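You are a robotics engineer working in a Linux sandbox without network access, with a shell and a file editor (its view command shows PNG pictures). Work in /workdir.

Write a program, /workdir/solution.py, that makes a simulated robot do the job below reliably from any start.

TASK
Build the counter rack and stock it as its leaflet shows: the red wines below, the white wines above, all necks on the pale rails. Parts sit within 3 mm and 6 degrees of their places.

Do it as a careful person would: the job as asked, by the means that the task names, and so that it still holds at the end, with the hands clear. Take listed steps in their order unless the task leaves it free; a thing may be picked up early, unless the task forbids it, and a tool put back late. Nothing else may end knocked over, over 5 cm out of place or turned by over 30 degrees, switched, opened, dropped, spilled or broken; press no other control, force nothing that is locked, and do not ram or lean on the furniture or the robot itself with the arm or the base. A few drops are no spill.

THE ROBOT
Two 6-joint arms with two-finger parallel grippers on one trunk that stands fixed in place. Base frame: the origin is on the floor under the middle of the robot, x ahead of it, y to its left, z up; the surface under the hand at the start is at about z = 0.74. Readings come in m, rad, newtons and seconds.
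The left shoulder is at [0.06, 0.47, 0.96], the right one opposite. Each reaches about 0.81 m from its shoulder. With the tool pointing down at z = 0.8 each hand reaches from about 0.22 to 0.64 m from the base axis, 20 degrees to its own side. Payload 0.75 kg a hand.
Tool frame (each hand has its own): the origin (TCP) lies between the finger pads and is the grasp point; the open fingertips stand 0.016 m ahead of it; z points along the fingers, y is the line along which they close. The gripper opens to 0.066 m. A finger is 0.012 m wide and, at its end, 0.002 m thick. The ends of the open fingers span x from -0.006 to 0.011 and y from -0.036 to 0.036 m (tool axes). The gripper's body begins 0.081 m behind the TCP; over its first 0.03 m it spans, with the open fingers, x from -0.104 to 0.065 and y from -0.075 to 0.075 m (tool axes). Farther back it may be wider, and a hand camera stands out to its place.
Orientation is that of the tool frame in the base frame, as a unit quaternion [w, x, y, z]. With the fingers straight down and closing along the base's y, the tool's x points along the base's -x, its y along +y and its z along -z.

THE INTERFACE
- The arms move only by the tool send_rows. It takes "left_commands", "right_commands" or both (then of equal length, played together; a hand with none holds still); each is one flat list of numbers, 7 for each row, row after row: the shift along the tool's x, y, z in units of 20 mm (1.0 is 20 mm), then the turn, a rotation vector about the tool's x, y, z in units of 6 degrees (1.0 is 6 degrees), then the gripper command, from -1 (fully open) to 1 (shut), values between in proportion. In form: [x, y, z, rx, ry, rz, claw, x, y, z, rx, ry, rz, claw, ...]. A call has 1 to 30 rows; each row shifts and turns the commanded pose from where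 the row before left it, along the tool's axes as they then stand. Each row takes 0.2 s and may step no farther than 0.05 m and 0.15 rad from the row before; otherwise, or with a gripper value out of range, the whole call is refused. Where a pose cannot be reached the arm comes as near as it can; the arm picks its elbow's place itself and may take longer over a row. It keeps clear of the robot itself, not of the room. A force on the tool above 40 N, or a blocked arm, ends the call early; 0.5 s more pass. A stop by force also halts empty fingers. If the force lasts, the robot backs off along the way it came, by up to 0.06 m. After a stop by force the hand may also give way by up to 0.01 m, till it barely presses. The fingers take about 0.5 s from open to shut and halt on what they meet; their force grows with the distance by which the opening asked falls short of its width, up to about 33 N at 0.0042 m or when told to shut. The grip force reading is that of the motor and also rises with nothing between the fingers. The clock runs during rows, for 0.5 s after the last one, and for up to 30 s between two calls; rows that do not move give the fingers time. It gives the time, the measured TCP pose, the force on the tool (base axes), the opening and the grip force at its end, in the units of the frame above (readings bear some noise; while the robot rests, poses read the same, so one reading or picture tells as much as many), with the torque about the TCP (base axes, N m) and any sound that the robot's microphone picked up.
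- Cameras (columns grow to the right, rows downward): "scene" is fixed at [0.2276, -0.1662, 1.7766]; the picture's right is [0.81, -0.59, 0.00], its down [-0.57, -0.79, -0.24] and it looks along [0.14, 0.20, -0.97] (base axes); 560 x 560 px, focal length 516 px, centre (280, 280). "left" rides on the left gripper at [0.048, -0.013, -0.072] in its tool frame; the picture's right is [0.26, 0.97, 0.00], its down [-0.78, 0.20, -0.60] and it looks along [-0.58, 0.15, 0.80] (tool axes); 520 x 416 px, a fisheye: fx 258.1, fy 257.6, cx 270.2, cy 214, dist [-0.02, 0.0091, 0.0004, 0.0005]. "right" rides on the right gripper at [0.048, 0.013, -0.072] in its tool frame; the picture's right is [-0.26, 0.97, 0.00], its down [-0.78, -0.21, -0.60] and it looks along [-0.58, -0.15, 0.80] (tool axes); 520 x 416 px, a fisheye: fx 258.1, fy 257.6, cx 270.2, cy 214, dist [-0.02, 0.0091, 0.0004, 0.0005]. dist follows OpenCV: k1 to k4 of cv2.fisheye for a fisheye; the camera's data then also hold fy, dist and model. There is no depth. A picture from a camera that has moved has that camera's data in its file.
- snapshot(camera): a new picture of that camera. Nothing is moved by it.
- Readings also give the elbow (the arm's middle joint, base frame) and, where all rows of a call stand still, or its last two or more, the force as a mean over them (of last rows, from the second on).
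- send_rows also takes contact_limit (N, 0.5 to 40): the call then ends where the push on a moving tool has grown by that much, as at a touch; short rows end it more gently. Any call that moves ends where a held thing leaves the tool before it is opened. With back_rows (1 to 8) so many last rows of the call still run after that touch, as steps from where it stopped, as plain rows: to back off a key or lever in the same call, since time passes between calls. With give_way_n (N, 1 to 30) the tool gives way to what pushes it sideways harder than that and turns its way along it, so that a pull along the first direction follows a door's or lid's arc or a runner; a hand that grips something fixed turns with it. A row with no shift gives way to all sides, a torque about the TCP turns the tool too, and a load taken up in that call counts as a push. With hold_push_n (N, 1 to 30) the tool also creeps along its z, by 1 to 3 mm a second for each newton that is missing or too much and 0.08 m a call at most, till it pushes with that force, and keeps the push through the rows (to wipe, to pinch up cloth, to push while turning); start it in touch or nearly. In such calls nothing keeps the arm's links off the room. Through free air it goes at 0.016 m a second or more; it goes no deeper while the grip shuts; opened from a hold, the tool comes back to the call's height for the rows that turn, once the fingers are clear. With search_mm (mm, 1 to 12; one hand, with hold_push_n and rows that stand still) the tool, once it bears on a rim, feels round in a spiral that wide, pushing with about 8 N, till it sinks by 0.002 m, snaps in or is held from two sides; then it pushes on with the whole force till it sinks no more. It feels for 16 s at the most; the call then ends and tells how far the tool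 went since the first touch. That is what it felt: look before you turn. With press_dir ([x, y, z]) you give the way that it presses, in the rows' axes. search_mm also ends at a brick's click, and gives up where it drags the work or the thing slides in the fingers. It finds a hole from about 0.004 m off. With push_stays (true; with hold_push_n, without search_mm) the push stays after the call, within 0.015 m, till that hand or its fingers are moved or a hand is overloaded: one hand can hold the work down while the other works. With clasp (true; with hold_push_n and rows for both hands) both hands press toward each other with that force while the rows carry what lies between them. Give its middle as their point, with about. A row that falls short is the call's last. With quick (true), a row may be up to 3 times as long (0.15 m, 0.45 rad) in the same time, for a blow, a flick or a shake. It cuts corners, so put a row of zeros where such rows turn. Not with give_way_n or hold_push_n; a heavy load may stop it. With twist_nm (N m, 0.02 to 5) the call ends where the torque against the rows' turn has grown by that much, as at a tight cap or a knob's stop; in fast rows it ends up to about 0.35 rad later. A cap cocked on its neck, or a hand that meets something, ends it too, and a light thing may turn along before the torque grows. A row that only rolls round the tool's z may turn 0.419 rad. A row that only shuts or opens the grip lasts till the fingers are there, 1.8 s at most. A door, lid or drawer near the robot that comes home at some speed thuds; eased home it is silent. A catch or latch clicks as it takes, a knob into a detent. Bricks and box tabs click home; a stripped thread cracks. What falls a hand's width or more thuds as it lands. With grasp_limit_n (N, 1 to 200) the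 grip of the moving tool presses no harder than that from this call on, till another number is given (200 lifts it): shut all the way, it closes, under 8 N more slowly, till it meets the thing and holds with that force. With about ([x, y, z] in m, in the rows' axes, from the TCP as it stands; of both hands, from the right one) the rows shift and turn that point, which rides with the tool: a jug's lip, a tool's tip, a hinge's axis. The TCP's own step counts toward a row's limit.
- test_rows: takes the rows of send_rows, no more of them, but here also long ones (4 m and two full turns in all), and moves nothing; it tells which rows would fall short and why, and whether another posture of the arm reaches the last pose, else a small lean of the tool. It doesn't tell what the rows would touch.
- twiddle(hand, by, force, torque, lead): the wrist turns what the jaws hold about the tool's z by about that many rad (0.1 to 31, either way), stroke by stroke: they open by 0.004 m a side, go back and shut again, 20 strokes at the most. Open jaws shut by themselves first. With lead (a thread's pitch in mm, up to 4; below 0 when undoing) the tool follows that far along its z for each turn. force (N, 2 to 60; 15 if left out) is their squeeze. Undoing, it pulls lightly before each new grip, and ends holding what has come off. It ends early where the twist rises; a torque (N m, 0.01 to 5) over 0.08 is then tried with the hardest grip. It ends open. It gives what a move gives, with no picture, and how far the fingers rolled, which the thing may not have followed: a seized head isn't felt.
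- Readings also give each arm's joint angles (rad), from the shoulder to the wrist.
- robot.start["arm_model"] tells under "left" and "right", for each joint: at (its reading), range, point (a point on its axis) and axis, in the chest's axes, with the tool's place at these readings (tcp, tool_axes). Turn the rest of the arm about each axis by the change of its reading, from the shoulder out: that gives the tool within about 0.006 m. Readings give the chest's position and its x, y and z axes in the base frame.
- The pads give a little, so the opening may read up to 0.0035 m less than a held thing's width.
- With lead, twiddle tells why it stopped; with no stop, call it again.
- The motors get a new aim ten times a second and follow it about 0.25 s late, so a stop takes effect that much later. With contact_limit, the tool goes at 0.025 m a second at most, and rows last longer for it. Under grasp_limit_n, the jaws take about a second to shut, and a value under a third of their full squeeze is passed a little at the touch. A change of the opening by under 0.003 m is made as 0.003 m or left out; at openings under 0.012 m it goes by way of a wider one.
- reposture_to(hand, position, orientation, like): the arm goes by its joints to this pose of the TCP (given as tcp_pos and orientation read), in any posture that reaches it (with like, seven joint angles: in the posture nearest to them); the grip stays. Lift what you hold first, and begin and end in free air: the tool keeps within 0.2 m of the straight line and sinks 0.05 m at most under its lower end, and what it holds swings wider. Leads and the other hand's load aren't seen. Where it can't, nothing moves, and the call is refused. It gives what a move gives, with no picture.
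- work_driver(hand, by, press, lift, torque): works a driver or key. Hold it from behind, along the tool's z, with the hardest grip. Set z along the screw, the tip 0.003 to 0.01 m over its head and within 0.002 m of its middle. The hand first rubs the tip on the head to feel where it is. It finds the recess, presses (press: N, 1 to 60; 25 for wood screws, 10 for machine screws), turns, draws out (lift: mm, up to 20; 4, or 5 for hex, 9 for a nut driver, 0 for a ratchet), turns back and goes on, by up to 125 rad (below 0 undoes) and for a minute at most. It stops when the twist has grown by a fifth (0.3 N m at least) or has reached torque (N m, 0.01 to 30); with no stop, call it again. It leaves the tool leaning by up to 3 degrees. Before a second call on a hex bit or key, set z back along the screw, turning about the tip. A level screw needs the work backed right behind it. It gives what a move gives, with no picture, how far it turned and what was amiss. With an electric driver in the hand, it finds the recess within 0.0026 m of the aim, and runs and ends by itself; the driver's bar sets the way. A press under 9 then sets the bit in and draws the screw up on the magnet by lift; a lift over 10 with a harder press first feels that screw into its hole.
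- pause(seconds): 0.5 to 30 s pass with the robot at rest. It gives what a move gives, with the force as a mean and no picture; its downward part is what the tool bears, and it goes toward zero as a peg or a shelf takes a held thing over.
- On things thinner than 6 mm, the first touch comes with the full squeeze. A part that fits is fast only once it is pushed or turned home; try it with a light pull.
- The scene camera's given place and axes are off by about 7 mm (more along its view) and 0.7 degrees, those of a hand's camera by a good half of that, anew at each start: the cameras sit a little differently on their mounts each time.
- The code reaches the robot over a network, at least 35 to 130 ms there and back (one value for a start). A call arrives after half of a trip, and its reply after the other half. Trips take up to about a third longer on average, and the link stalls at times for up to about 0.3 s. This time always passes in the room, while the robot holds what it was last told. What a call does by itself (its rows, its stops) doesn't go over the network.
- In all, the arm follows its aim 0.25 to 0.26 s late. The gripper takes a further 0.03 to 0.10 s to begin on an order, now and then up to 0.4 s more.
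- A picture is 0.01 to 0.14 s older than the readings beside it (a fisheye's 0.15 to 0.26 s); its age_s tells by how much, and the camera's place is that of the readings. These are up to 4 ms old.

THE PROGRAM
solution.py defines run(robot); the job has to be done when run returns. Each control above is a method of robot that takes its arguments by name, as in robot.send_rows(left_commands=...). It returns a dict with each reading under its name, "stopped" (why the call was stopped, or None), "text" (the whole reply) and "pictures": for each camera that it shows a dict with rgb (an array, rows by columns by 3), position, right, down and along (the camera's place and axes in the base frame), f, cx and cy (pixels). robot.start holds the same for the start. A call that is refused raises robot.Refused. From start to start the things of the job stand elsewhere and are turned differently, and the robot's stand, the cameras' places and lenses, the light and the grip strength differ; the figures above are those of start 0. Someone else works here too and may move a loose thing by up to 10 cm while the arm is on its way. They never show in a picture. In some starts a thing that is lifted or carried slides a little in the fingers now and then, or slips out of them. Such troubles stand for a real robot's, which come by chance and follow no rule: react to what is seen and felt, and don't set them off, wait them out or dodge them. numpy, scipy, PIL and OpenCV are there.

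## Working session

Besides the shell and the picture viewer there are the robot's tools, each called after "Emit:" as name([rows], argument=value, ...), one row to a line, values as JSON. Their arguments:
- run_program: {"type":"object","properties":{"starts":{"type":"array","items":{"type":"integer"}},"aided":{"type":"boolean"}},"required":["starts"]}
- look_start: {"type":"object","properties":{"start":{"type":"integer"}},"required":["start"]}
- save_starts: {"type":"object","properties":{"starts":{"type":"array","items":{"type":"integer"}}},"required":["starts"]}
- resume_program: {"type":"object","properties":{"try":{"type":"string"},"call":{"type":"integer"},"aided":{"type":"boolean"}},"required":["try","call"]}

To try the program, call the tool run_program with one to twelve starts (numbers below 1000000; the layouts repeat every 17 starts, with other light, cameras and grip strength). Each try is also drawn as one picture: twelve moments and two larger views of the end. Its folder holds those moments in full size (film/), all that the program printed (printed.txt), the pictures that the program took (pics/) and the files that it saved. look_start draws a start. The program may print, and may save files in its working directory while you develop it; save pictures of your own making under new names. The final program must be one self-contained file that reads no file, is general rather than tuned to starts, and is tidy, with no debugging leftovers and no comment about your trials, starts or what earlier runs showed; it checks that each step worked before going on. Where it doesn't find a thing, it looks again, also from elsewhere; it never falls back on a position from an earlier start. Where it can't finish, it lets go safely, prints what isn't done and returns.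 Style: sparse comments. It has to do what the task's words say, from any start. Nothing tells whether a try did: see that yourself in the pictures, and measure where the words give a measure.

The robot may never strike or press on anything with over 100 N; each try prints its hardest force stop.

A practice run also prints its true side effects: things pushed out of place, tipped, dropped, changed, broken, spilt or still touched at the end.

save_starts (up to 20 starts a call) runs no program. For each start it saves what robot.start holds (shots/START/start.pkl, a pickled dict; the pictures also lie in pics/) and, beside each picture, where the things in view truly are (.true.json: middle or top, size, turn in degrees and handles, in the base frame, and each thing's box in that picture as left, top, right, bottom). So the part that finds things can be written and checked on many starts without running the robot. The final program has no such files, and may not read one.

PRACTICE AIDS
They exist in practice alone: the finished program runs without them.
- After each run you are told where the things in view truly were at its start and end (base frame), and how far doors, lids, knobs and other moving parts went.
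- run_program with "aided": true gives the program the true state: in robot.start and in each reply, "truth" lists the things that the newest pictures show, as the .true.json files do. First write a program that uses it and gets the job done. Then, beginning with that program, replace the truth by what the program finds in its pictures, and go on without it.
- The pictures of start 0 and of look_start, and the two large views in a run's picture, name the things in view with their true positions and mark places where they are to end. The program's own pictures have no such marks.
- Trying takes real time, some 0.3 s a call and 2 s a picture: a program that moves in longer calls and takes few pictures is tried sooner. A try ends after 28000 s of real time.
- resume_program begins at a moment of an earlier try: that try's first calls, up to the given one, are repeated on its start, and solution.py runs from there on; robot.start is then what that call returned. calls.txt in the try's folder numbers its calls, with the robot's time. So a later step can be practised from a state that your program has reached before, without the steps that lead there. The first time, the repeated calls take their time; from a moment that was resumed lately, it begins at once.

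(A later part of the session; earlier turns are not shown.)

```bash
cd /workdir/dev && cat src/40_arm.py src/45_search.py
```

```text
# ---------------------------------------------------------------- the arms

UPPER_ARM, FOREARM, TOOL = np.array([0.0595, 0, 0.3]), 0.3, 0.1998
LOW = np.array([-3.05, -1.81, 0.24, -3.05, -1.83, -3.05])
HIGH = np.array([3.05, 1.22, 3.1, 3.05, 2.19, 3.05])
DOWN = np.diag([-1.0, 1.0, -1.0])
OFFSET_SPREAD = np.array([0.03, 0.015, 0.02, 0.055, 0.025, 0.085])
SHIFT_SPREAD = np.array([16, 16, 5]) * MM


class Trouble(Exception):
    """A step did not work."""


class Chain:
    """An arm's nominal kinematics. Angles are signed alike for both arms."""

    def __init__(self, shoulder):
        self.shoulder = shoulder

    def links(self, q):
        turret = rz(q[0])
        upper = turret @ ry(q[1])
        fore = upper @ ry(q[2])
        rolled = fore @ rz(q[3])
        R = rolled @ ry(q[4]) @ rz(q[5])
        elbow = self.shoulder + upper @ UPPER_ARM
        wrist = elbow + FOREARM * fore[:, 2]
        axes = np.array([EZ, turret[:, 1], turret[:, 1], fore[:, 2], rolled[:, 1], R[:, 2]])
        return frame(wrist + TOOL * R[:, 2], R), axes, np.array([self.shoulder, self.shoulder, elbow, wrist, wrist, wrist])

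    def pose(self, q):
        return self.links(q)[0]

    def jacobian(self, q):
        T, axes, points = self.links(q)
        return np.c_[np.cross(axes, T[:3, 3] - points), axes].T

    def solve(self, T):
        """Joint angles for one pose or many, elbow up; the arm points at what is out of reach."""
        w = T[..., :3, 3] - TOOL * T[..., :3, 2] - self.shoulder
        upper, crook = norm(UPPER_ARM), np.arctan2(UPPER_ARM[0], UPPER_ARM[2])
        bend = np.arccos(np.clip((norm(w) ** 2 - upper ** 2 - FOREARM ** 2) / (2 * upper * FOREARM), -1, 1))
        waist = np.arctan2(w[..., 1], w[..., 0])
        lean = (np.arctan2(norm(w[..., :2]), w[..., 2]) - crook
                - np.arctan2(FOREARM * np.sin(bend), upper + FOREARM * np.cos(bend)))
        fore = Rotation.from_euler("ZY", np.stack([waist, lean + bend + crook], -1).reshape(-1, 2)).as_matrix()
        M = fore.reshape(*waist.shape, 3, 3).swapaxes(-1, -2) @ T[..., :3, :3]
        return np.stack([waist, lean, bend + crook, np.arctan2(M[..., 1, 2], M[..., 0, 2]),
                         np.arccos(np.clip(M[..., 2, 2], -1, 1)), np.arctan2(M[..., 2, 1], -M[..., 2, 0])], -1)


def wrapped(a):
    return (a + np.pi) % (2 * np.pi) - np.pi


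class Calibration:
    """Learns from the hand's pictures where the tool truly is at given joint readings.

    Joint offsets, sag and the placing of the arm are linear terms; a smooth field over the postures
    and the play of the last moves take up the rest.
    """

    def __init__(self, chain):
        self.chain = chain
        self.offsets, self.shift = np.zeros(6), np.zeros(3)
        self.records = []
        self.rest = np.zeros(6)

    def terms(self, q, load):
        q = q + self.offsets
        T, J = self.chain.pose(q), self.chain.jacobian(q)
        sag = J[2] * [0, 0.02, 0.05, 0.05, 0.06, 0]
        return T, J, np.c_[J * OFFSET_SPREAD, np.eye(6, 3) * SHIFT_SPREAD, J * sag, J * sag * 0.6 * load,
                           spread(0.7, 0.3, T[:3, :3])]

    def kernel(self, a, b):
        """Covariance of the pose errors of two lists of (readings, travel so far, jacobian, terms)."""
        (qa, ta, Ja, Fa), (qb, tb, Jb, Fb) = ([np.array(part) for part in zip(*side)] for side in (a, b))
        near = np.exp(-0.5 * (((qa[:, None] - qb) / [0.5, 0.4, 0.6, 0.8, 0.6, 1.5]) ** 2).sum(-1))
        recent = np.exp(-np.abs(ta[:, None] - tb) / 0.25)
        Ja, Jb = (J.reshape(-1, 6) * [1, 1, 1.3, 2.2, 2, 2.2] for J in (Ja, Jb))
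        return (Fa.reshape(len(Ja), -1) @ Fb.reshape(len(Jb), -1).T
                + Ja @ Jb.T * np.kron(0.003 ** 2 * near + 0.0014 ** 2 * recent, np.ones((6, 6))))

    def add(self, q, load, travel, T, C):
        self.records.append((q, load, travel, T, 4 * C + spread(0.2, 0.06) ** 2))
        if len(self.records) > 36:
            postures = np.array([record[0] for record in self.records])
            del self.records[(norm(np.diff(postures, axis=0))[:-3] + 0.002 * np.arange(33)).argmin()]
        for again in (True, False) if len(self.records) > 4 else (True, True, False):
            self.known, misses = [], []
            for q, load, travel, T, _ in self.records:
                nominal, J, F = self.terms(q, load)
                self.known.append((q, travel, J, F))
                misses.append(twist(nominal, T) + J @ self.offsets)
            K = self.kernel(self.known, self.known)
            for i, record in enumerate(self.records):
                K[6 * i:6 * i + 6, 6 * i:6 * i + 6] += record[4]
            self.inverse = np.linalg.inv(K)
            self.weights = self.inverse @ np.concatenate(misses)
            if again:
                learnt = np.vstack([F for *_, F in self.known]).T @ self.weights
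                self.offsets, self.shift = OFFSET_SPREAD * learnt[:6], SHIFT_SPREAD * learnt[6:9]
        self.rest = self.records[-1][4] @ self.weights[-6:]

    def predict(self, q, load, travel):
        """The tool's pose and its covariance."""
        nominal, J, F = self.terms(q, load)
        here = [(q, travel, J, F)]
        C = self.kernel(here, here)
        if not self.records:
            return nominal, C
        k = self.kernel(here, self.known)
        rest = self.rest * np.exp(-abs(travel - self.records[-1][2]) / 0.4)
        return twisted(nominal, k @ self.weights - J @ self.offsets + rest), C - k @ self.inverse @ k.T


class Drive:
    """Learns how far the soft joints stay from their commands.

    The terms, six each: the unknown start of the commanded pose, a steady offset, the arm's weight,
    a load's weight, friction, and a passing rest.
    """

    def __init__(self, chain):
        self.chain = chain
        self.x = np.r_[np.zeros(12), np.array([0, 42, 5, 20, 20, 0, 0, 16, 12, 20, 20, 0]) * 1e-3, np.ones(6), np.zeros(6)]
        self.P = np.diag(np.r_[np.zeros(6), 1, 4, 5, 2, 3, 1, 0, 10, 12, 20, 20, 0, 0, 6, 8, 15, 15, 0, [200] * 6, [3] * 6] * 1e-3) ** 2
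        self.origin = None

    def restart(self, q, shift_mm, turn_deg):
        self.origin = self.chain.pose(q)[:3, 3]
        self.x[:6] = self.P[:6] = self.P[:, :6] = 0
        self.P[:6, :6] = spread(shift_mm, turn_deg) ** 2

    def terms(self, q, way, load):
        J = self.chain.jacobian(q)
        start = np.linalg.solve(J.T @ J + 1e-4 * np.eye(6), J.T @ levered(np.eye(6), self.chain.pose(q)[:3, 3] - self.origin))
        friction = np.array([2.5, 3 + 22 * abs(J[2, 1]) + max(load, 0), 7 + max(load, 0), 3.5, 4, 3.2]) * 1e-3
        return np.hstack([start] + [np.diag(d) for d in (np.ones(6), -J[2], -J[2] * load, -way * friction, np.ones(6))])

    def trail(self, q, way, load):
        """Reading less command for joints that have come this way (1 or -1), or rest in between."""
        return self.terms(q, way, load) @ self.x

    def learn(self, q, way, load, trail, sliding, travel):
        keep = np.r_[np.ones(30), [np.exp(-travel / 0.5 - 0.03)] * 6]
        self.x, self.P = keep * self.x, self.P * np.outer(keep, keep) + np.diag(1 - keep ** 2) * 0.003 ** 2
        H = self.terms(q, way, load)[sliding]
        miss = trail[sliding] - H @ self.x
        S = H @ self.P @ H.T + np.eye(len(H)) * (0.003 + 0.003 * min(travel, 1)) ** 2
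        gain = np.linalg.solve(S + np.diag(np.maximum(miss ** 2 / 9 - np.diag(S), 0)), H @ self.P).T
        self.x, self.P = self.x + gain @ miss, self.P - gain @ H @ self.P


class Arm:
    def __init__(self, robot, name):
        self.robot, self.name = robot, name
        self.side = 1 if name == "left" else -1
        self.signs = np.array([-self.side, 1, 1, -self.side, 1, -self.side])
        start = robot.start
        chest = frame(start["chest position"], np.array(start["chest axes"]).T)
        self.chain = Chain(apply(chest, start["arm_model"][name]["point"][1]))
        self.calibration = Calibration(self.chain)
        self.q, self.travel = None, 0.0
        self.read(start)
        self.drive = Drive(self.chain)
        self.drive.restart(self.q, 3, 0.5)
        self.aim, self.way = self.q - self.drive.trail(self.q, 0, 0), np.zeros(6)
        self.opening = self.width
        self.held = self.hold = self.grasp = None
        w, x, y, z = start[name + "_orientation"]
        tool = frame(start[name + "_tcp_pos"], Rotation.from_quat([x, y, z, w]).as_matrix())
        self.mount = inv(tool) @ View(start["pictures"][name]).T

    def read(self, reply):
        q = np.delete(reply[self.name + "_joint angles"], 2) * self.signs
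        if self.q is not None:
            self.travel += norm(q - self.q)
        self.q, self.width = q, reply[self.name + "_grip_width"]

    @property
    def load(self):
        return float(self.held is not None and self.held.kind in BOTTLES)

    @property
    def emptied(self):
        return self.held is not None and self.width < 0.4 * self.grasp

    def pose_at(self, q):
        return self.calibration.predict(q, self.load, self.travel + norm(q - self.q))[0]

    @property
    def T(self):
        return self.pose_at(self.q)

    def rough_pose(self, q):
        return shifted(self.chain.pose(q + self.calibration.offsets), self.calibration.shift)

    def rough_joints(self, T):
        return wrapped(self.chain.solve(frame(-self.calibration.shift) @ T) - self.calibration.offsets)

    def joints_for(self, T):
        q = self.rough_joints(T)
        for _ in range(3):
            J = self.chain.jacobian(q + self.calibration.offsets)
            q = q + np.linalg.solve(J.T @ J + 1e-5 * np.eye(6), J.T @ twist(self.pose_at(q), T))
        return q

    def strain(self, T, load):
        """How awkward the poses are for the arm; infinite if out of reach.

        With a load on a nearly straight arm, the joints' friction alone reads as an overload.
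        """
        q = self.rough_joints(T)
        room = np.stack([(HIGH[1] - 0.02 - q[..., 1]) / 0.06, (q[..., 2] - 0.55 - 0.35 * load) / 0.14, (2.6 - q[..., 2]) / 0.15,
                         (q[..., 4] - 0.2) / 0.15, (2.1 - q[..., 4]) / 0.1, (2.0 - np.abs(q[..., 3])) / 0.3,
                         (2.9 - np.abs(q[..., 5])) / 0.1, (1.7 - np.abs(q[..., 0])) / 0.1], -1)
        cost = 2 * np.exp(-np.maximum(room, 0)).sum(-1) + 0.1 * q[..., 3] ** 2 + 0.03 * q[..., 5] ** 2
        return np.where(room.min(-1) > 0, cost, np.inf)

    def within_reach(self, T):
        """The pose, drawn toward the shoulder as far as need be."""
        inward = unit((self.chain.shoulder - T[:3, 3] + TOOL * T[:3, 2]) * (1, 1, 0))
        options = np.array([shifted(T, d * inward) for d in np.arange(0, 0.3, 0.01)])
        return options[(self.strain(options, self.load) + 0.15 * np.arange(30)).argmin()]

    def limbs(self, q):
        """Clouds of points whose hulls hold the turret, the upper arm, the forearm and the hand."""
        T, _, joints = self.chain.links(q + self.calibration.offsets)
        ball = 55 * MM * unit(grid(*[[-1.0, 0, 1]] * 3))
        ends = (joints[0] - 0.12 * EZ, joints[0], joints[2], joints[3])
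        clouds = [np.vstack([a + ball, b + ball]) for a, b in zip(ends, ends[1:])] + [apply(T, hand_points(self.width))]
        return [P + self.calibration.shift for P in clouds]

    def order(self, control, **arguments):
        try:
            reply = control(**arguments)
        except self.robot.Refused as refusal:
            raise Trouble("a move of the %s arm was refused: %s" % (self.name, refusal))
        self.read(reply)
        if reply["stopped"]:
            self.aim = self.q.copy()
            self.drive.restart(self.q, 6, 1.2)
            raise Trouble("the %s arm was stopped: %s" % (self.name, reply["stopped"].split(": ")[-1].split(";")[0]))

    def reposture(self, q):
        """Goes by the joints; rows can't be relied on to bend a straight elbow."""
        T = self.chain.pose(q)
        self.order(self.robot.reposture_to, hand=self.name, position=T[:3, 3].tolist(),
                   orientation=np.roll(Rotation.from_matrix(T[:3, :3]).as_quat(), 1).tolist(),
                   like=np.insert(q * self.signs, 2, 0).tolist())
        self.aim = q
        self.drive.restart(q, 3, 0.5)

    def send(self, aims):
        """Plays commanded joint angles, one row for each."""
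        rows = []
        T = self.chain.pose(self.aim)
        claw = float(np.clip(1 - 2 * self.opening / FULL_WIDTH, -1, 1))
        for aim in aims:
            goal = self.chain.pose(aim)
            d = twist(T, goal)
            count = int(max(norm(d[:3]) / 0.048, norm(d[3:]) / 0.145)) + 1
            for _ in range(count):
                R = T[:3, :3]
                rows += [*(R.T @ d[:3] / count / 0.02), *(R.T @ d[3:] / count / (6 * DEG)), claw]
                T = twisted(T, d / count)
        for i in range(0, len(rows), 210):
            self.order(self.robot.send_rows, **{self.name + "_commands": [float(v) for v in rows[i:i + 210]]})
        self.aim = np.array(aims[-1])
        if self.emptied:
            raise Trouble("the %s part has slipped out" % self.held.kind)

    def follow(self, path, rest=1, free=True, push=0.0):
        """Takes the joints along the path of readings, leading each by its friction. push counts in bottle weights."""
        middle, forward = (self.drive.trail(self.q, way, self.load) for way in (0, 1))
        way = np.clip((self.q - self.aim - middle) / (forward - middle), -1, 1)
        anchor, before, aims = self.q.copy(), self.q.copy(), []
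        for q in path:
            going = np.abs(q - anchor) > 0.0012
            way = np.where(going, np.sign(q - anchor), 0.7 * way)
            anchor[going] = q[going]
            aims.append(np.clip(q - self.drive.trail(q, way, self.load - push), LOW, HIGH))
        self.way = way
        self.send(aims + aims[-1:] * rest)
        if free:
            sliding = (np.abs(way) == 1) | (np.abs(self.q - path[-1]) > 0.004)
            way = np.where(np.abs(way) == 1, way, np.sign(self.q - before))
            self.drive.learn(self.q, way, self.load, self.q - self.aim, sliding, norm(self.q - before))

    def slowness(self, elbow):
        return 1 + 4 * bool(self.held) * np.clip((0.9 + 0.3 * self.load - elbow) / 0.2, 0, 1)

    def glide(self, T, step=8 * MM, **options):
        """A straight, slow move of the tool."""
        start, goal = self.T, self.joints_for(T)
        d = twist(start, T)
        step = min(step, 8 * MM / self.slowness(self.q[2]))
        count = int(max(norm(d[:3]) / step, norm(d[3:]) / (6 * step))) + 1
        shares = np.arange(1, count + 1) / count
        ends = wrapped(self.q - self.rough_joints(start)), wrapped(goal - self.rough_joints(T))
        path = [self.rough_joints(between(start, T, s)) + (1 - s) * ends[0] + s * ends[1] for s in shares]
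        if np.abs(np.diff([self.q] + path, axis=0)).max() > 0.6:
            raise Trouble("no straight way for the %s arm" % self.name)
        self.follow(path, **options)

    def sweep(self, stations):
        """A move in joint space through the stations, eased at both ends and slow where it carries at a stretch."""
        path = np.vstack([np.linspace(a, b, 12) for a, b in zip([self.q] + stations, stations)])
        places = np.array([self.chain.pose(q)[:3, 3] for q in path])
        lengths = np.maximum(norm(np.diff(places, axis=0)) / 0.035, np.abs(np.diff(path, axis=0)).max(1) / 0.1) + 1e-6
        marks = np.r_[0, np.cumsum(lengths * self.slowness(path[1:, 2]))]
        count = int(marks[-1]) + 3
        pace = np.minimum(np.minimum(np.arange(1, count + 1), np.arange(count, 0, -1)), 2.5)
        self.follow(np.array([np.interp(np.cumsum(pace) / pace.sum() * marks[-1], marks, column) for column in path.T]).T, rest=2)

    def nudge(self, T, points, tolerance, **options):
        """A short move that takes the tool's points to where the pose T has them.

        A joint stays still where it would add more scatter than it mends; turning back scatters most.
        """
        now = self.T
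        J = self.chain.jacobian(self.q + self.calibration.offsets)
        A = np.vstack([(J[:3] + np.cross(J[3:].T, P - now[:3, 3]).T) / tolerance[:, None]
                       for P in apply(now, points)] + [J[3:] / (1.3 * DEG)])
        b = np.r_[((apply(T, points) - apply(now, points)) / tolerance).ravel(), twist(now, T)[3:] / (1.3 * DEG)]
        choices = []
        for used in itertools.product((0, 1), repeat=6):
            B = A * used
            dq = np.linalg.solve(B.T @ B + 100 * np.eye(6), B.T @ b)
            scatter = B * (0.0019 - 0.0007 * np.sign(dq) * self.way)
            choices.append((((B @ dq - b) ** 2).sum() + (scatter ** 2).sum(), dq))
        self.follow([self.q + min(choices, key=lambda choice: choice[0])[1]], **options)

    def settle(self, T, tolerance, tries):
        """Nudges the pads to where the pose has them."""
        for _ in range(tries):
            if norm((apply(T, PAD) - apply(self.T, PAD)) / tolerance) > 1:
                self.nudge(T, [PAD], tolerance)

    def grip(self, opening):
        self.opening = opening
        self.send([self.aim] * 3)



# ---------------------------------------------------------------- finding loose parts

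# The bright kind first; then ways to rest: turn, height of the middle, steps of place and of yaw, range of yaw.
ATTITUDES = ((BOTTLES, [(LYING, BOTTLE_R, 7 * MM, 6, 360)]),
             (RAILS, [(np.eye(3), RAIL_HALF[2], 5 * MM, 3, 180)]),
             (("post",), [(np.eye(3), PIN_END, 2.5 * MM, 360, 360), (LYING, POST_R, 4 * MM, 12, 180)]),
             (("post",), [(ry(78 * DEG), 15 * MM, 4 * MM, 12, 360), (LYING, 21 * MM, 4 * MM, 12, 180),
                          (ry(55 * DEG), 25 * MM, 4 * MM, 12, 360)]))


def ground(board, P):
    return np.where((np.abs(local(board.T, P)[..., :2]) < BOARD_HALF[:2]).all(-1), BOARD_Z, TABLE_Z)


def rest_spread(thing, board, shift_mm):
    """How far a resting thing may be from its pose. It may lean across the board's edge, or where it lies raised."""
    half = thing.shape.half
    turn = min(shift_mm * MM / half.max() / DEG * 0.8, 8)
    if abs(thing.axis[2]) > 0.7:
        return spread((shift_mm, shift_mm, 0.4), (0.4, 0.4, 4 * shift_mm * (thing.kind in RAILS)))
    R = np.c_[unit(np.cross(thing.axis, EZ)), thing.axis, EZ]
    floor = ground(board, np.vstack([thing.spine(1) + side * half.min() * R[:, 0] for side in (-1, 1)]))
    if np.ptp(floor) > 0 or thing.p[2] > floor[0] + np.median(half) + 1 * MM:
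        return spread((shift_mm, shift_mm, 0.4 * shift_mm), (turn, 3.5 * shift_mm * (thing.kind in RAILS), turn), R)
    return spread((shift_mm, shift_mm, 0.4), (0.3, 0.3, turn), R)


class Search:
    """Looks for loose parts in a set of pictures whose cameras are known."""

    def __init__(self, views, board, known):
        self.views, self.board, self.known = views, board, []
        for view in views:
            view.open = view.usable.copy()
            rim = np.rint(view.project(apply(board.T, rectangle(BOARD_HALF, 0, 10 * MM)[:, :3]))).astype(np.int32)
            for a, b in zip(rim, rim[1:]):
                if norm(a - b) < 40:
                    cv2.line(view.open, a.tolist(), b.tolist(), 0, 3)
            for shape, at in board.shape.members[1:]:
                view.cover(view.open, apply(board.T, shape.lines[:, :3] + at), 1)
        for thing in known:
            self.explain(thing)

    def explain(self, thing):
        self.known.append(thing)
        for view in self.views:
            view.cover(view.open, thing.edges(view.eye)[:, :3], 1)

    def proposals(self, lead, kind, R, height, step, turn, full):
        """Distinct poses, best first, that the lead picture suggests and the others bear out."""
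        shape = SHAPES[kind]
        places = grid(np.arange(0.2, 0.76, step), self.board.p[1] + np.arange(-0.56, 0.56, step), [0.0])
        places[:, 2] = ground(self.board, places) + height
        strays = (edge_maps(lead, 1.2).max(0) > 0.35) & (lead.open > 0)
        gap = lead.at(cv2.distanceTransform((~strays).astype(np.uint8), cv2.DIST_L2, 3), lead.project(places))
        places = places[(gap < (shape.half[0] + 6 * MM) * lead.f[0] / norm(places - lead.eye))
                        & (lead.at(lead.usable, lead.project(places)) > 0)]
        for thing in self.known:
            places = places[thing.distance(places) > 0.6 * shape.half[0]]
        if not len(places):
            return []
        eye = R.T @ (0.25 * EZ if height < PIN_END else np.array([0.1, 0, 0.22]))
        model = Thing(kind, np.eye(4))
        rows = model.edges(eye)
        rows = rows[~model.hides(rows[:, :3], eye)]
        poses = frames(places, [rz(a) @ R for a in np.arange(0, full, turn) * DEG], np.float32)
        for views, count, keep in (([lead], 14, 20000), ([lead], 50, 2500), (self.views, 70, 600)):
            some = rows[np.linspace(0, len(rows) - 1, count).astype(int)]
            scores = template_scores(views, shape, some, poses, 1.2 if kind == "post" and len(views) == 1 else 2.0)
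            poses = poses[np.argsort(-scores)[:keep]]
        distinct = []
        while len(poses) and len(distinct) < 8:
            distinct.append(poses[0])
            poses = poses[Thing(kind, poses[0]).distance(poses[:, :3, 3]) > 8 * MM]
        return distinct

    def colour(self, thing):
        """Its colour over the board's, as logarithms of red, green and blue."""
        P = thing.spine(0.6)
        felt = apply(self.board.T, grid(np.linspace(-0.15, 0.15, 12), np.linspace(-0.37, 0.37, 30), [0]))
        ratios = []
        for view in self.views:
            seen, around = view.visible(P, self.known), view.at(view.open, view.project(felt)) > 0
            if seen.any() and around.sum() > 10:
                ratios += list(np.log((view.at(view.smooth, view.project(P[seen])) + 8)
                                      / (np.median(view.at(view.smooth, view.project(felt[around])), 0) + 8)))
        return np.median(ratios, 0) if ratios else np.zeros(3)

    def lower(self, thing):
        """Brings the thing to rest on what lies under it."""
        for _ in range(2):
            P = apply(thing.T, thing.shape.skin)
            gap = min(other.distance(P).min() for other in self.known + [self.board])
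            felt = box_distance(local(self.board.T, P) + BOARD_HALF[2] * EZ, BOARD_HALF).min()
            thing.T = shifted(thing.T, -min(max(gap, 0), felt, P[:, 2].min() - TABLE_Z) * EZ)

    def refine(self, thing, shift_mm, seed=0):
        S = rest_spread(thing, self.board, shift_mm)
        thing.T = twisted(thing.T, hunt(self.views, [thing], self.known, S, thing.p, seed))
        marks, _ = fit(self.views, [], [(thing, S)], blockers=self.known + [self.board], reaches=(3, 2))
        share, count = marks[thing]
        return share * min(count / 25, 1)

    def named(self, kinds, T):
        return Thing(kinds[-1] if self.colour(Thing(kinds[0], T))[1] < 0 else kinds[0], T)

    def judge(self, kinds, T):
        """The part that the pictures show near this pose, and how well they show it."""
        starts = [T]
        if kinds == RAILS:
            starts = [shifted(T @ frame(R=ry(k * np.pi / 2)), s * T[:3, 0] - 3 * MM * (k % 2) * EZ)
                      for k in (0, 1, 3, 2) for s in (0, -8 * MM, 8 * MM)][:10]
        elif kinds == BOTTLES:
            starts.append(T @ frame(R=rx(np.pi)))
        options = []
        for seed, start in enumerate(starts):
            thing = self.named(kinds, start)
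            options.append((self.refine(thing, 3.5, seed), thing.T))
            if seed in (2, 6) and not 0.25 < max(score for score, _ in options) < 0.6:
                break
        thing = self.named(kinds, max(options, key=lambda option: option[0])[1])
        for shift_mm in (2, 1):
            self.lower(thing)
            score = self.refine(thing, shift_mm)
        red, green, blue = self.colour(thing)
        if thing.kind == "post":
            score += 0.15 * np.clip((red - blue - 0.8) / 0.4, -1, 0)
        elif thing.kind in RAILS:
            score += 0.15 * np.clip((red - blue - 0.3) / 0.2, -1, 0)
        elif thing.kind == "white":
            score += 0.12 + 0.2 * np.clip((0.2 - red + blue) / 0.2, -1, 0)
        return score, thing

    def fits_in(self, thing):
        return all(other.distance(thing.spine(0.55)).min() > 0.4 * thing.shape.half.min() for other in self.known)

    def relocate(self, thing):
        """Finds a standing thing anew around its last place."""
        eye = thing.p + 0.25 * EZ
        rows = thing.shape.lines[~thing.hides(thing.edges(eye)[:, :3], eye)]
        places = thing.p + grid(*[np.arange(-125, 126, 5) * MM] * 2, [0])
        poses = frames(places, [rz(a) @ thing.T[:3, :3] for a in YAWS])
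        for count, keep in ((30, 5000), (150, 8)):
            some = rows[np.linspace(0, len(rows) - 1, count).astype(int)]
            poses = poses[np.argsort(-template_scores(self.views, thing.shape, some, poses, 2.0))[:keep]]
        options = []
        for T in [thing.T, *poses]:
            copy = Thing(thing.kind, T)
            options.append((self.refine(copy, 3), copy.T))
        thing.T = max(options, key=lambda option: option[0])[1]

    def in_rack(self, ghost):
        """How well the pictures show a part in or near an empty place of the rack."""
        S = spread((6, 1, 1), 1) if ghost.kind in BOTTLES else spread(1, 1)
        ghost.T = twisted(ghost.T, hunt(self.views, [ghost], self.known, S, ghost.p))
        share, count = fit(self.views, [], [(ghost, S)], blockers=self.known, reaches=(3, 2))[0][ghost]
        return share * min(count / 80, 1)

    def find(self, wanted, ghosts):
        """Finds as many of the wanted kinds as it can, the large ones first. Ghosts mark the rack's empty places."""
        found, wanted = [], list(wanted)

        def missing(kinds):
            return any(kind in wanted for kind in kinds)

        def take(score, thing, least):
            if score > least and thing.kind in wanted and self.fits_in(thing):
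                wanted.remove(thing.kind)
                found.append(thing)
                self.explain(thing)

        for kinds, attitudes in ATTITUDES:
            doubtful, tried = [], []
            for ghost in ghosts:
                if ghost.kind in kinds and ghost.kind in wanted:
                    thing = Thing(ghost.kind, ghost.T)
                    take(self.in_rack(thing), thing, 0.45)
            for lead, attitude in itertools.product(self.views, attitudes):
                misses = 0
                for T in self.proposals(lead, kinds[0], *attitude) if missing(kinds) else []:
                    new = all(norm(T[:3, 3] - other[:3, 3]) > 6 * MM for other in tried)
                    if missing(kinds) and new and misses < 3 and self.fits_in(Thing(kinds[0], T)):
                        tried.append(T)
                        doubtful.append(self.judge(kinds, T))
                        take(*doubtful[-1], 0.56)
                        misses += doubtful[-1][1] not in found
            for option in sorted(doubtful, key=lambda option: -option[0]):
                take(*option, 0.42)
        return found
```

```bash
cd /workdir/dev && cat src/50_cell.py src/60_plan.py
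```

```text
# ---------------------------------------------------------------- what stands where

# Where a hand looks from: x and y (to its own side) from the board's middle, its turn and its tilt.
STATIONS = ((-0.1, 0.1, -40, -5), (0.06, 0.12, -30, 20), (0.08, 0.32, 0, 15), (-0.05, 0.33, -15, -10))
YAWS = np.arange(-45, 45, 3) * DEG


def clearance(P, things):
    """How far each point is from the parts, and from the board, the table and the robot's platform."""
    below = np.minimum(P[..., 2] - TABLE_Z, np.maximum(P[..., 0] - PLATFORM[0], P[..., 2] - PLATFORM[1]))
    around = np.ones(P.shape[:-1])
    for thing in things:
        near = (np.abs(local(thing.T, P)) < thing.shape.half + 40 * MM).all(-1)
        if near.any():
            gaps = below if thing.kind == "board" else around
            gaps[near] = np.minimum(gaps[near], thing.distance(P[near]) - 5 * MM * (thing.kind in ("leaflet", "hand")))
    return around, below


def shown(mark, least):
    """Whether enough of a thing's edges were matched, if enough were in sight to tell."""
    share, count = mark
    return share > least or count < 60


def grade(part, marks):
    """Its share of matched edges, allowing for the faint outline of glass."""
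    return marks[part][0] + 0.08 * (part.kind in BOTTLES)


def levelled(thing):
    """Its turn as it would rest on a flat top."""
    R = thing.T[:3, :3]
    if isinstance(thing.shape, Turned) and abs(R[2, 2]) < 0.7:
        return rz(np.arctan2(R[1, 2], R[0, 2])) @ LYING
    k = np.abs(R[2]).argmax()
    return swing(R[:, k] * np.sign(R[2, k]), EZ) @ R


class Cell:
    """The robot's picture of the work place. Its frame is tied to the work board."""

    def __init__(self, robot):
        self.robot = robot
        self.arms = [Arm(robot, "left"), Arm(robot, "right")]
        self.board = self.base = self.leaflet = self.scene_pose = None
        self.parts, self.shunned = [], []
        self.surveys = 0

    def things(self, but=None):
        return [thing for thing in [self.board, self.base, self.leaflet] + self.parts if thing and thing is not but]

    def place(self, slot):
        return self.base.T @ slot.pose

    def occupant(self, slot):
        return next((part for part in self.parts if part.seat is slot), None)

    def rack(self):
        return [self.base] + [part for part in self.parts if part.seat]

    def other(self, arm):
        return self.arms[arm is self.arms[0]]

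    def other_hand(self, arm):
        other = self.other(arm)
        return Thing("hand", other.rough_pose(other.q), Hand(other.width))

    def snapshot(self, camera):
        return View(self.robot.snapshot(camera=camera)["pictures"][camera])

    def without_arms(self, view):
        for arm in self.arms:
            for P in arm.limbs(arm.q):
                view.cover(view.usable, P, 4)
        return view

    @staticmethod
    def without_fingers(view, arm):
        for side in (1, -1):
            view.cover(view.usable, apply(view.T @ inv(arm.mount), (FINGER_POINTS + arm.width / 2 * EY) * (1, side, 1)), 3)
        return view

    def park(self, arm):
        turn = rz(0.8 * arm.side)
        q = arm.chain.solve(frame(arm.chain.shoulder + turn @ (0.27, 0, 0.08), turn @ DOWN))
        if np.abs(arm.q - q).max() > 0.1:
            if self.parts:
                self.route(arm, arm.pose_at(q))
            elif arm.q[2] < 0.5:
                arm.reposture(q)
            else:
                arm.sweep([q])

    def route(self, arm, goal):
        """Takes the hand to the pose by the lowest clear way."""
        start, last = arm.T, arm.joints_for(goal)
        things = self.things(arm.held) + [self.other_hand(arm)]
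        P = hand_points(max(arm.width, arm.opening))[::2]
        if arm.held:
            P = np.vstack([P, apply(arm.hold, arm.held.shape.skin[::3])])
        options = []
        for height in min(start[2, 3], goal[2, 3]) + np.arange(0, 0.28, 0.025):
            stations = [arm.joints_for(arm.within_reach(shifted(T, (height - T[2, 3]) * EZ)))
                        for T in (start, goal) if height > T[2, 3] + 5 * MM] + [last]
            path = np.vstack([np.linspace(a, b, int(np.abs(b - a).max() / 0.04) + 2) for a, b in zip([arm.q] + stations, stations)])
            points = apply(np.array([arm.rough_pose(q) for q in path]), P)
            gaps = np.minimum(*clearance(points, things)).min(1)
            wanted = np.min([gaps[end] - 2 * MM + 0.3 * norm(points - points[end]).max(1) for end in (0, -1)], 0)
            options.append(((gaps - np.minimum(wanted, 25 * MM)).min(), stations))
            if options[-1][0] >= 0:
                break
        spare, stations = max(options, key=lambda option: option[0])
        if spare < -15 * MM:
            raise Trouble("no clear way for the %s arm" % arm.name)
        arm.sweep(stations)

    def slack_of(self, thing):
        if thing is self.base:
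            return spread((0.5, 0.5, 0.1), (0.02, 0.02, 0.2))
        if thing is self.leaflet:
            return spread((2, 2, 1), (0.1, 0.4, 0.5))
        return spread((0.5, 0.5, 0.2), 0.2) if thing.seat else rest_spread(thing, self.board, 1.2)

    def tidy(self, thing):
        """Corrects a measured pose by what bears the thing: its seat or a flat top."""
        if thing.seat:
            T = self.place(thing.seat)
            thing.T = shifted(T, local(T, thing.p)[2] * T[:3, 2] * (thing.kind in BOTTLES))
        elif thing is not self.leaflet:
            T = frame(thing.p, levelled(thing))
            P = apply(T, thing.shape.skin)
            floor = ground(self.board, P[P[:, 2] < P[:, 2].min() + 3 * MM])
            T = shifted(T, (floor.max() - P[:, 2].min()) * EZ)
            change = norm(T[:3, 3] - thing.p) + thing.shape.half.max() * angle(thing.axis, Thing(thing.kind, T).axis)
            near = change < 3.5 * MM and (thing.kind not in RAILS or norm(twist(T, thing.T)[3:]) < 6 * DEG)
            if np.ptp(floor) == 0 and (near or thing.p[2] < T[2, 3]):
                thing.T = T

    def register(self, arm, view, q, travel, focus=None, doubt=None):
        """Fits a hand's picture to the things, and learns from it where they and the tool are.

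        The thing in focus, standing or held, may be off by the spread doubt.
        Gives each thing's share of matched edges and their number.
        """
        T, C = arm.calibration.predict(q, arm.load, travel)
        pivot, standing, screens = T[:3, 3], self.things(arm.held), [self.other_hand(arm)]
        trials = []
        for seed, widen in enumerate((1.0, 1.5, 2.5, 4.0)):
            copies = {thing: Thing(thing.kind, thing.T) for thing in standing}
            fingers = Thing("fingers", T, Fingers(arm.width))
            riding = [(fingers, np.zeros((6, 6)))]
            if arm.held:
                held = Thing(arm.held.kind, T @ arm.hold)
                S = doubt if focus is arm.held else spread((0.6, 0.2, 0.6), (0.4, 0.8, 0.4), T[:3, :3])
                riding.append((held, levered(S * widen ** 1.7, held.p - apply(T, PAD))))
            riders = [thing for thing, _ in riding]
            view.T, S = T @ arm.mount, 1.4 * widen * root(C)
            for scale in (1, 0.3) if norm(S[:3]).max() > 8 * MM else (1,):
                back = -hunt([view], list(copies.values()), riders + screens, scale * S, pivot, seed)
                for thing in riders + [view]:
                    thing.T = twisted(thing.T, back, pivot)
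            loose = [(copies[thing], doubt * widen if thing is focus else self.slack_of(thing)) for thing in standing[1:]]
            groups = [([thing], S_thing) for thing, S_thing in loose + riding[1:] if thing is copies.get(focus) or thing in riders]
            if seed and not trials[0][-1]:
                groups.insert(0, ([copies[thing] for thing in self.rack()], widen * spread((1.5, 1.5, 0), (0, 0, 0.7))))
            for group, S_group in groups:
                others = [thing for thing in riders + screens + list(copies.values()) if thing not in group]
                d, middle = hunt([view], group, others, S_group, group[0].p, seed), group[0].p
                for thing in group:
                    thing.T = twisted(thing.T, d, middle)
            marks, covariances = fit([view], [copies[self.board]], loose, riding, screens, S, pivot, reaches=(5, 3, 2))
            if arm.held:
                copies[arm.held] = held
            marks = {thing: marks[copy] for thing, copy in copies.items()}
            shares, counts = np.array([marks[thing] for thing in standing]).T
            grades = [shares @ counts / (counts.sum() + 10)] + [grade(thing, marks) for thing in {focus, arm.held} if thing]
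            base_fits = shown(marks[self.base], 0.42)
            trials.append((sum(grades) + 0.3 * base_fits - 0.06 * seed, marks, copies, view.T, covariances[0], base_fits))
            if min(grades) > 0.46 and base_fits:
                break
        _, marks, copies, view.T, C, _ = max(trials, key=lambda trial: trial[0])
        shares, counts = np.array([marks[thing] for thing in standing]).T
        if shares @ counts < 0.22 * (counts.sum() + 30):
            return None
        tool = view.T @ inv(arm.mount)
        arm.calibration.add(q, arm.load, travel, tool, C)
        for thing, copy in copies.items():
            if marks[thing][0] > 0.3:
                thing.T = copy.T
                if thing is arm.held:
                    arm.hold = inv(tool) @ copy.T
        for thing in standing[1:]:
            self.tidy(thing)
        return marks

    def look(self, arm, focus=None, doubt=None):
        """Makes sure that the rack, the thing in focus and the held one are where they are thought to be."""
        marks = self.register(arm, self.snapshot(arm.name), arm.q, arm.travel, focus, doubt)
        if marks is None:
            raise Trouble("the %s hand's picture does not match the work place" % arm.name)
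        if not shown(marks[self.base], 0.27) or not all(shown(marks[thing], 0.12) for thing in self.rack()):
            raise Trouble("the rack is not as it was")
        for part in (focus, arm.held):
            if part and grade(part, marks) < 0.38:
                if part not in [arm.held for arm in self.arms]:
                    self.parts.remove(part)
                raise Trouble("the %s part is not where it should be" % part.kind)

    def find_board(self):
        views = [self.without_arms(self.snapshot("scene"))]
        views += [self.without_fingers(self.snapshot(arm.name), arm) for arm in self.arms]
        for arm in self.arms:
            arm.calibration = Calibration(arm.chain)
            self.park(arm)
        views += [self.without_arms(self.snapshot("scene"))] * 2
        places = grid(np.arange(0.28, 0.66, 0.015), np.arange(-0.35, 0.355, 0.015), [BOARD_Z])
        T = find_sheet(views, felt_tone, BOARD_HALF, frames(places, [rz(a) for a in YAWS]), 0.5)
        near = frames(grid(*[np.arange(-48, 49, 4) * MM] * 2, [0]), [rz(a) for a in np.arange(-6, 7) * DEG])
        seen = find_sheet([views[0], views[-1]], felt_tone, BOARD_HALF, T @ near)
        self.board = Thing("board", frame((T[:3, 3] + seen[:3, 3]) / 2, seen[:3, :3]))
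        self.base = Thing("base", self.board.T @ frame(BASE_X * EX))
        self.scene_pose = self.board.T @ inv(seen) @ views[0].T

    def overview(self):
        """The scene camera's picture, if it can be matched to the board."""
        view = self.without_arms(self.snapshot("scene"))
        fixed, pivot = [self.board, self.base], self.board.p
        S = spread((8, 8, 15), (0.7, 0.7, 2))
        options = []
        for seed in range(4):
            view.T = self.scene_pose
            view.T = twisted(view.T, -hunt([view], fixed, self.parts, S * (0.2, 1, 1, 2)[seed], pivot, seed), pivot)
            marks, _ = fit([view], fixed, blockers=self.parts, camera=S, pivot=pivot)
            options.append((sum(share * min(count / 60, 1) for share, count in marks.values()), view.T))
        grade, view.T = max(options, key=lambda option: option[0])
        if grade < 0.8:
            return []
        self.scene_pose = view.T
        return [view]

    def tour(self, arm):
        """The hand's pictures of its side of the board; each survey looks from other places."""
        rng = np.random.default_rng(self.surveys)
        shots, arm.opening = [], FULL_WIDTH
        for station in STATIONS:
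            x, y, turn, tilt = station + min(self.surveys, 1) * rng.uniform(-1, 1, 4) * (0.04, 0.04, 25, 6)
            T = arm.within_reach(frame(self.board.p + (x, arm.side * y, 0.23), rz(arm.side * turn * DEG) @ ry(-tilt * DEG) @ DOWN))
            if self.parts:
                self.route(arm, T)
            else:
                arm.sweep([arm.joints_for(T)])
            shots.append((self.snapshot(arm.name), arm.q, arm.travel))
        if not arm.calibration.records:
            arm.mount = find_mount([view for view, _, _ in shots], arm.mount, arm.width)
        views = []
        for shot in shots + shots:
            if shot[0] not in views and self.register(arm, *shot):
                views.append(shot[0])
        self.park(arm)
        return [self.without_fingers(view, arm) for view in views]

    def find_leaflet(self, views):
        places = grid(np.arange(0.55, 0.95, 0.01), np.arange(-0.35, 0.355, 0.015), [TABLE_Z + LEAFLET_HALF[0] * np.sin(LEAFLET_LEAN)])
        poses = frames(places, [rz(a) @ ry(-LEAFLET_LEAN) for a in YAWS[5:-4]])
        self.leaflet = Thing("leaflet", find_sheet(views, paper_tone, LEAFLET_HALF, poses))
        S = spread((8, 8, 2), (0.1, 0.5, 2))
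        self.leaflet.T = twisted(self.leaflet.T, hunt(views, [self.leaflet], [], S, self.leaflet.p))
        fit(views, [], [(self.leaflet, S)])

    def survey(self):
        """Measures the base and every known part anew, and searches for what is missing."""
        if not self.board:
            self.find_board()
        for arm in self.arms:
            self.park(arm)
        views = [view for arm in self.arms for view in self.tour(arm)]
        self.surveys += 1
        if len(views) < 3:
            self.board, self.leaflet, self.parts = None, None, []
            raise Trouble("the work board with the rack's base is not in sight")
        views = self.overview() + views
        if not self.leaflet:
            self.find_leaflet(views)
        if fit(views, self.things(), reaches=(2,))[0][self.base][0] < 0.4:
            Search(views, self.board, [self.leaflet]).relocate(self.base)
            for thing in self.rack():
                self.tidy(thing)
        marks, _ = fit(views, self.things()[:3], [(part, rest_spread(part, self.board, 1.5)) for part in self.parts])
        self.parts = [part for part in self.parts if marks[part][0] > (0.22 if part.seat else 0.35) or part.seat and marks[part][1] < 40]
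        missing = [slot.kind for slot in SLOTS]
        for part in self.parts:
            missing.remove(part.kind)
        empty = [Thing(slot.kind, self.place(slot)) for slot in SLOTS if not self.occupant(slot)]
        self.parts += Search(views, self.board, self.things()[1:]).find(missing, empty)


# ---------------------------------------------------------------- choosing how to take and set down

HOVER = 55 * MM
BOTTLE_BALANCE = -18 * MM


class Grips:
    """Ways to hold a part: the tool's frames in the part's frame, with their widths and costs."""

    def __init__(self, rows):
        self.frames, self.widths, self.costs = (np.array(column) for column in zip(*rows))


def pinch(point, closing, approach, depth):
    """The tool's frame with the point between the pads, by the depth ahead of the TCP."""
    x = np.cross(closing, approach)
    return frame(point - depth * approach - PAD_X * x, np.c_[x, closing, approach])


def post_grips():
    for tilt, z in itertools.product(range(-90, 91, 6), (5, 17)):
        blind = np.exp(-((tilt - 31) / 14) ** 2)
        yield (pinch(z * MM * EZ, EY, ry(tilt * DEG) @ -EZ, (12 if abs(tilt) > 40 else 8) * MM), 2 * POST_R,
               min(((tilt + 9) / 28) ** 2, 3) + blind + (z > 5))
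    # A post that lies against something is taken by a pin, or with the very tips.
    for tilt, (z, depth, width) in itertools.product((-102, -90, -78, 78, 90, 102), ((0, 15, 13), (15, 15, 13), (29, 13, 8))):
        yield pinch(z * MM * EZ, EY, ry(tilt * DEG) @ -EZ, depth * MM), width * MM, 8


def bottle_grips():
    for tilt, roll in itertools.product(range(-48, 49, 6), range(-36, 37, 4)):
        R = rz(roll * DEG) @ ry(tilt * DEG)
        yield (pinch(BOTTLE_BALANCE * EZ, R @ -EY, R @ EX, (4 if abs(roll) < 22 else 7.5) * MM), 2 * BOTTLE_R,
               (tilt / 35) ** 2 + (roll / 20) ** 2)
    # So is a bottle that lies against another one.
    for tilt, roll in itertools.product((-12, 0, 12, 24), (-44, -40, -36, 36, 40, 44)):
        R = rz(roll * DEG) @ ry(tilt * DEG)
        yield pinch(BOTTLE_BALANCE * EZ, R @ -EY, R @ EX, 11 * MM), 45 * MM, 8


def rail_grips():
    for face, y, tilt, side in itertools.product(range(4), (0, -74, 74, -90, 90), range(-54, 55, 9), (1, -1)):
        R = ry(face * np.pi / 2) @ rx(tilt * DEG)
        yield (pinch(y * MM * EY + 2 * MM * ry(face * np.pi / 2) @ EZ, R @ EX * side, R @ -EZ, 9 * MM),
               2 * RAIL_HALF[2 * (face % 2)], (tilt / 35) ** 2 + (y / 60) ** 2)


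GRIPS = {"post": Grips(post_grips())}
GRIPS.update(dict.fromkeys(BOTTLES, Grips(bottle_grips())))
GRIPS.update(dict.fromkeys(RAILS, Grips(rail_grips())))
HULL = hand_points(0.04)[cv2.convexHull(hand_points(0.04)[:, [0, 2]].astype(np.float32), returnPoints=False)[:, 0]]


def opening_for(width):
    return min(width + 13 * MM, FULL_WIDTH - 2 * MM)


def way_out(T):
    """The direction nearest to straight up in which open fingers leave a part."""
    return unit(EZ - T[2, 1] * T[:3, 1])


def alike(kind, purpose):
    """Turns of a part that serve as well to take, seat, lay down or hand over, with their costs."""
    if kind == "post":
        return [(rz(a * DEG) @ rx(end), 0) for a in range(0, 360, 8) for end in (0, np.pi)]
    if kind in BOTTLES:
        return [(rz(a * DEG), 7 * (abs(a) > 5) + abs(a) / 4) for a in ((0,) if purpose == "take" else range(-28, 29, 4))]
    if purpose in ("take", "lay"):
        return [(ry(a * DEG), (a / 12) ** 2) for a in range(-28, 29, 7)]
    return [(np.eye(3), 0)] + [(rz(np.pi), 0)] * (purpose == "seat")


def closeness(T, width, part, things):
    """The cost of an open hand in this pose coming close to things; infinite if it would touch them."""
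    P = apply(T, hand_points(opening_for(width)))
    body = np.arange(len(P)) >= 2 * len(FINGER_POINTS)
    around, below = clearance(P + np.array([0, 0.4, 0.8])[:, None, None] * HOVER * way_out(T), things)
    room = np.array([(around[:, ~body].min() - 2.5 * MM) / 0.004, (below[:, ~body].min() + 1 * MM) / 0.0035,
                     (min(around[:, body].min(), below[:, body].min(), part.distance(P[body]).min()) - 6 * MM) / 0.008])
    return 3 * np.exp(-room).sum() if room.min() > 0 else np.inf


class Stance:
    """A part in one place, and what it costs each arm to have its hand on it there."""

    def __init__(self, cell, part, T, purpose, grips=None, things=None):
        self.part, self.T = part, T
        self.grips = grips or GRIPS[part.kind]
        self.things = things or cell.things(part)
        turns, costs = zip(*alike(part.kind, purpose))
        self.variants = T @ frames([np.zeros(3)], turns)
        if purpose == "lay":
            self.variants[:, 2, 3] += (part.shape.skin @ T[2, :3]).min() - (part.shape.skin @ self.variants[:, 2, :3].T).min(0)
        self.tools = self.variants[:, None] @ self.grips.frames
        heights = self.tools[..., 2, :3] @ HULL.T + self.tools[..., 2, 3:]
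        fair = (self.tools[..., 2, 2] < -0.35) & (heights.min(-1) > TABLE_Z)
        extra = np.array(costs)[:, None] + sum(4 * np.exp(-(((self.tools - failed) * (2, 2, 2, 15)) ** 2).sum((2, 3)))
                                               for failed in cell.shunned)
        self.checked = np.zeros(fair.shape, bool)
        self.costs = {}
        for arm in cell.arms:
            self.costs[arm] = np.full(fair.shape, np.inf)
            if fair.any():
                self.costs[arm][fair] = arm.strain(self.tools[fair], part.kind in BOTTLES)
            self.costs[arm] += extra

    def check(self, k, n):
        cost = closeness(self.tools[k, n], self.grips.widths[n], Thing(self.part.kind, self.T), self.things)
        self.checked[k, n] = True
        for costs in self.costs.values():
            costs[k, n] += cost


def best_grip(arm, stances):
    """The cheapest grip that serves the arm in all the stances: its cost, its number and the variant in each."""
    for _ in range(900):
        total = stances[0].grips.costs + sum(stance.costs[arm].min(0) for stance in stances)
        n = total.argmin()
        variants = [stance.costs[arm][:, n].argmin() for stance in stances]
        unchecked = [(stance, k) for stance, k in zip(stances, variants) if not stance.checked[k, n]]
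        if total[n] == np.inf or not unchecked:
            return total[n], n, variants
        unchecked[0][0].check(unchecked[0][1], n)
    return np.inf, n, variants


class Move:
    """The best way for one of the arms to hold a part through all the stances."""

    def __init__(self, arms, *stances):
        (self.cost, n, variants), self.arm = min(((best_grip(arm, stances), arm) for arm in arms), key=lambda option: option[0][0])
        first, last = stances[0], stances[-1]
        self.part, self.grip, self.width = first.part, first.grips.frames[n], first.grips.widths[n]
        self.approach = inv(first.T) @ first.tools[variants[0], n]
        self.stop, self.end = last.T, last.variants[variants[-1]]


def free_places(cell, part, things, aloft, count):
    """Poses clear of the things: on the board or in its holders, or else aloft between the arms."""
    rng = np.random.default_rng(cell.surveys)
    R = LYING if part.kind not in RAILS else np.eye(3) if abs(part.axis[2]) > 0.7 else levelled(part)
    poses = [cell.board.T @ frame(at + PIN_END * EZ) for at in BLOCKS if part.kind == "post"]
    poses = [T for T in poses if clearance(apply(T, part.shape.skin), things)[0].min() > 20 * MM]
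    for x, y, z, yaw, roll in rng.uniform(-1, 1, (3000, 5)):
        T = frame(cell.board.p + BOARD_HALF * (x, y, 0) - (part.shape.skin @ R[2]).min() * EZ, rz(np.pi * yaw) @ R)
        if aloft:
            T = frame((0.36 + 0.08 * x, 0.12 * y, 0.92 + 0.04 * z), rz(np.pi * yaw) @ ry(np.pi * roll / 2))
        P = apply(T, part.shape.skin[::3])
        around, below = clearance(P + 2 * MM * EZ, things)
        on_board = (np.abs(local(cell.board.T, P)[:, :2]) < BOARD_HALF[:2] - 5 * MM).all()
        if around.min() > 22 * MM and below.min() > 1.5 * MM and (aloft or on_board and norm(T[:3, 3] - part.p) > 40 * MM):
            poses.append(T)
            if len(poses) >= count:
                break
    return poses
```

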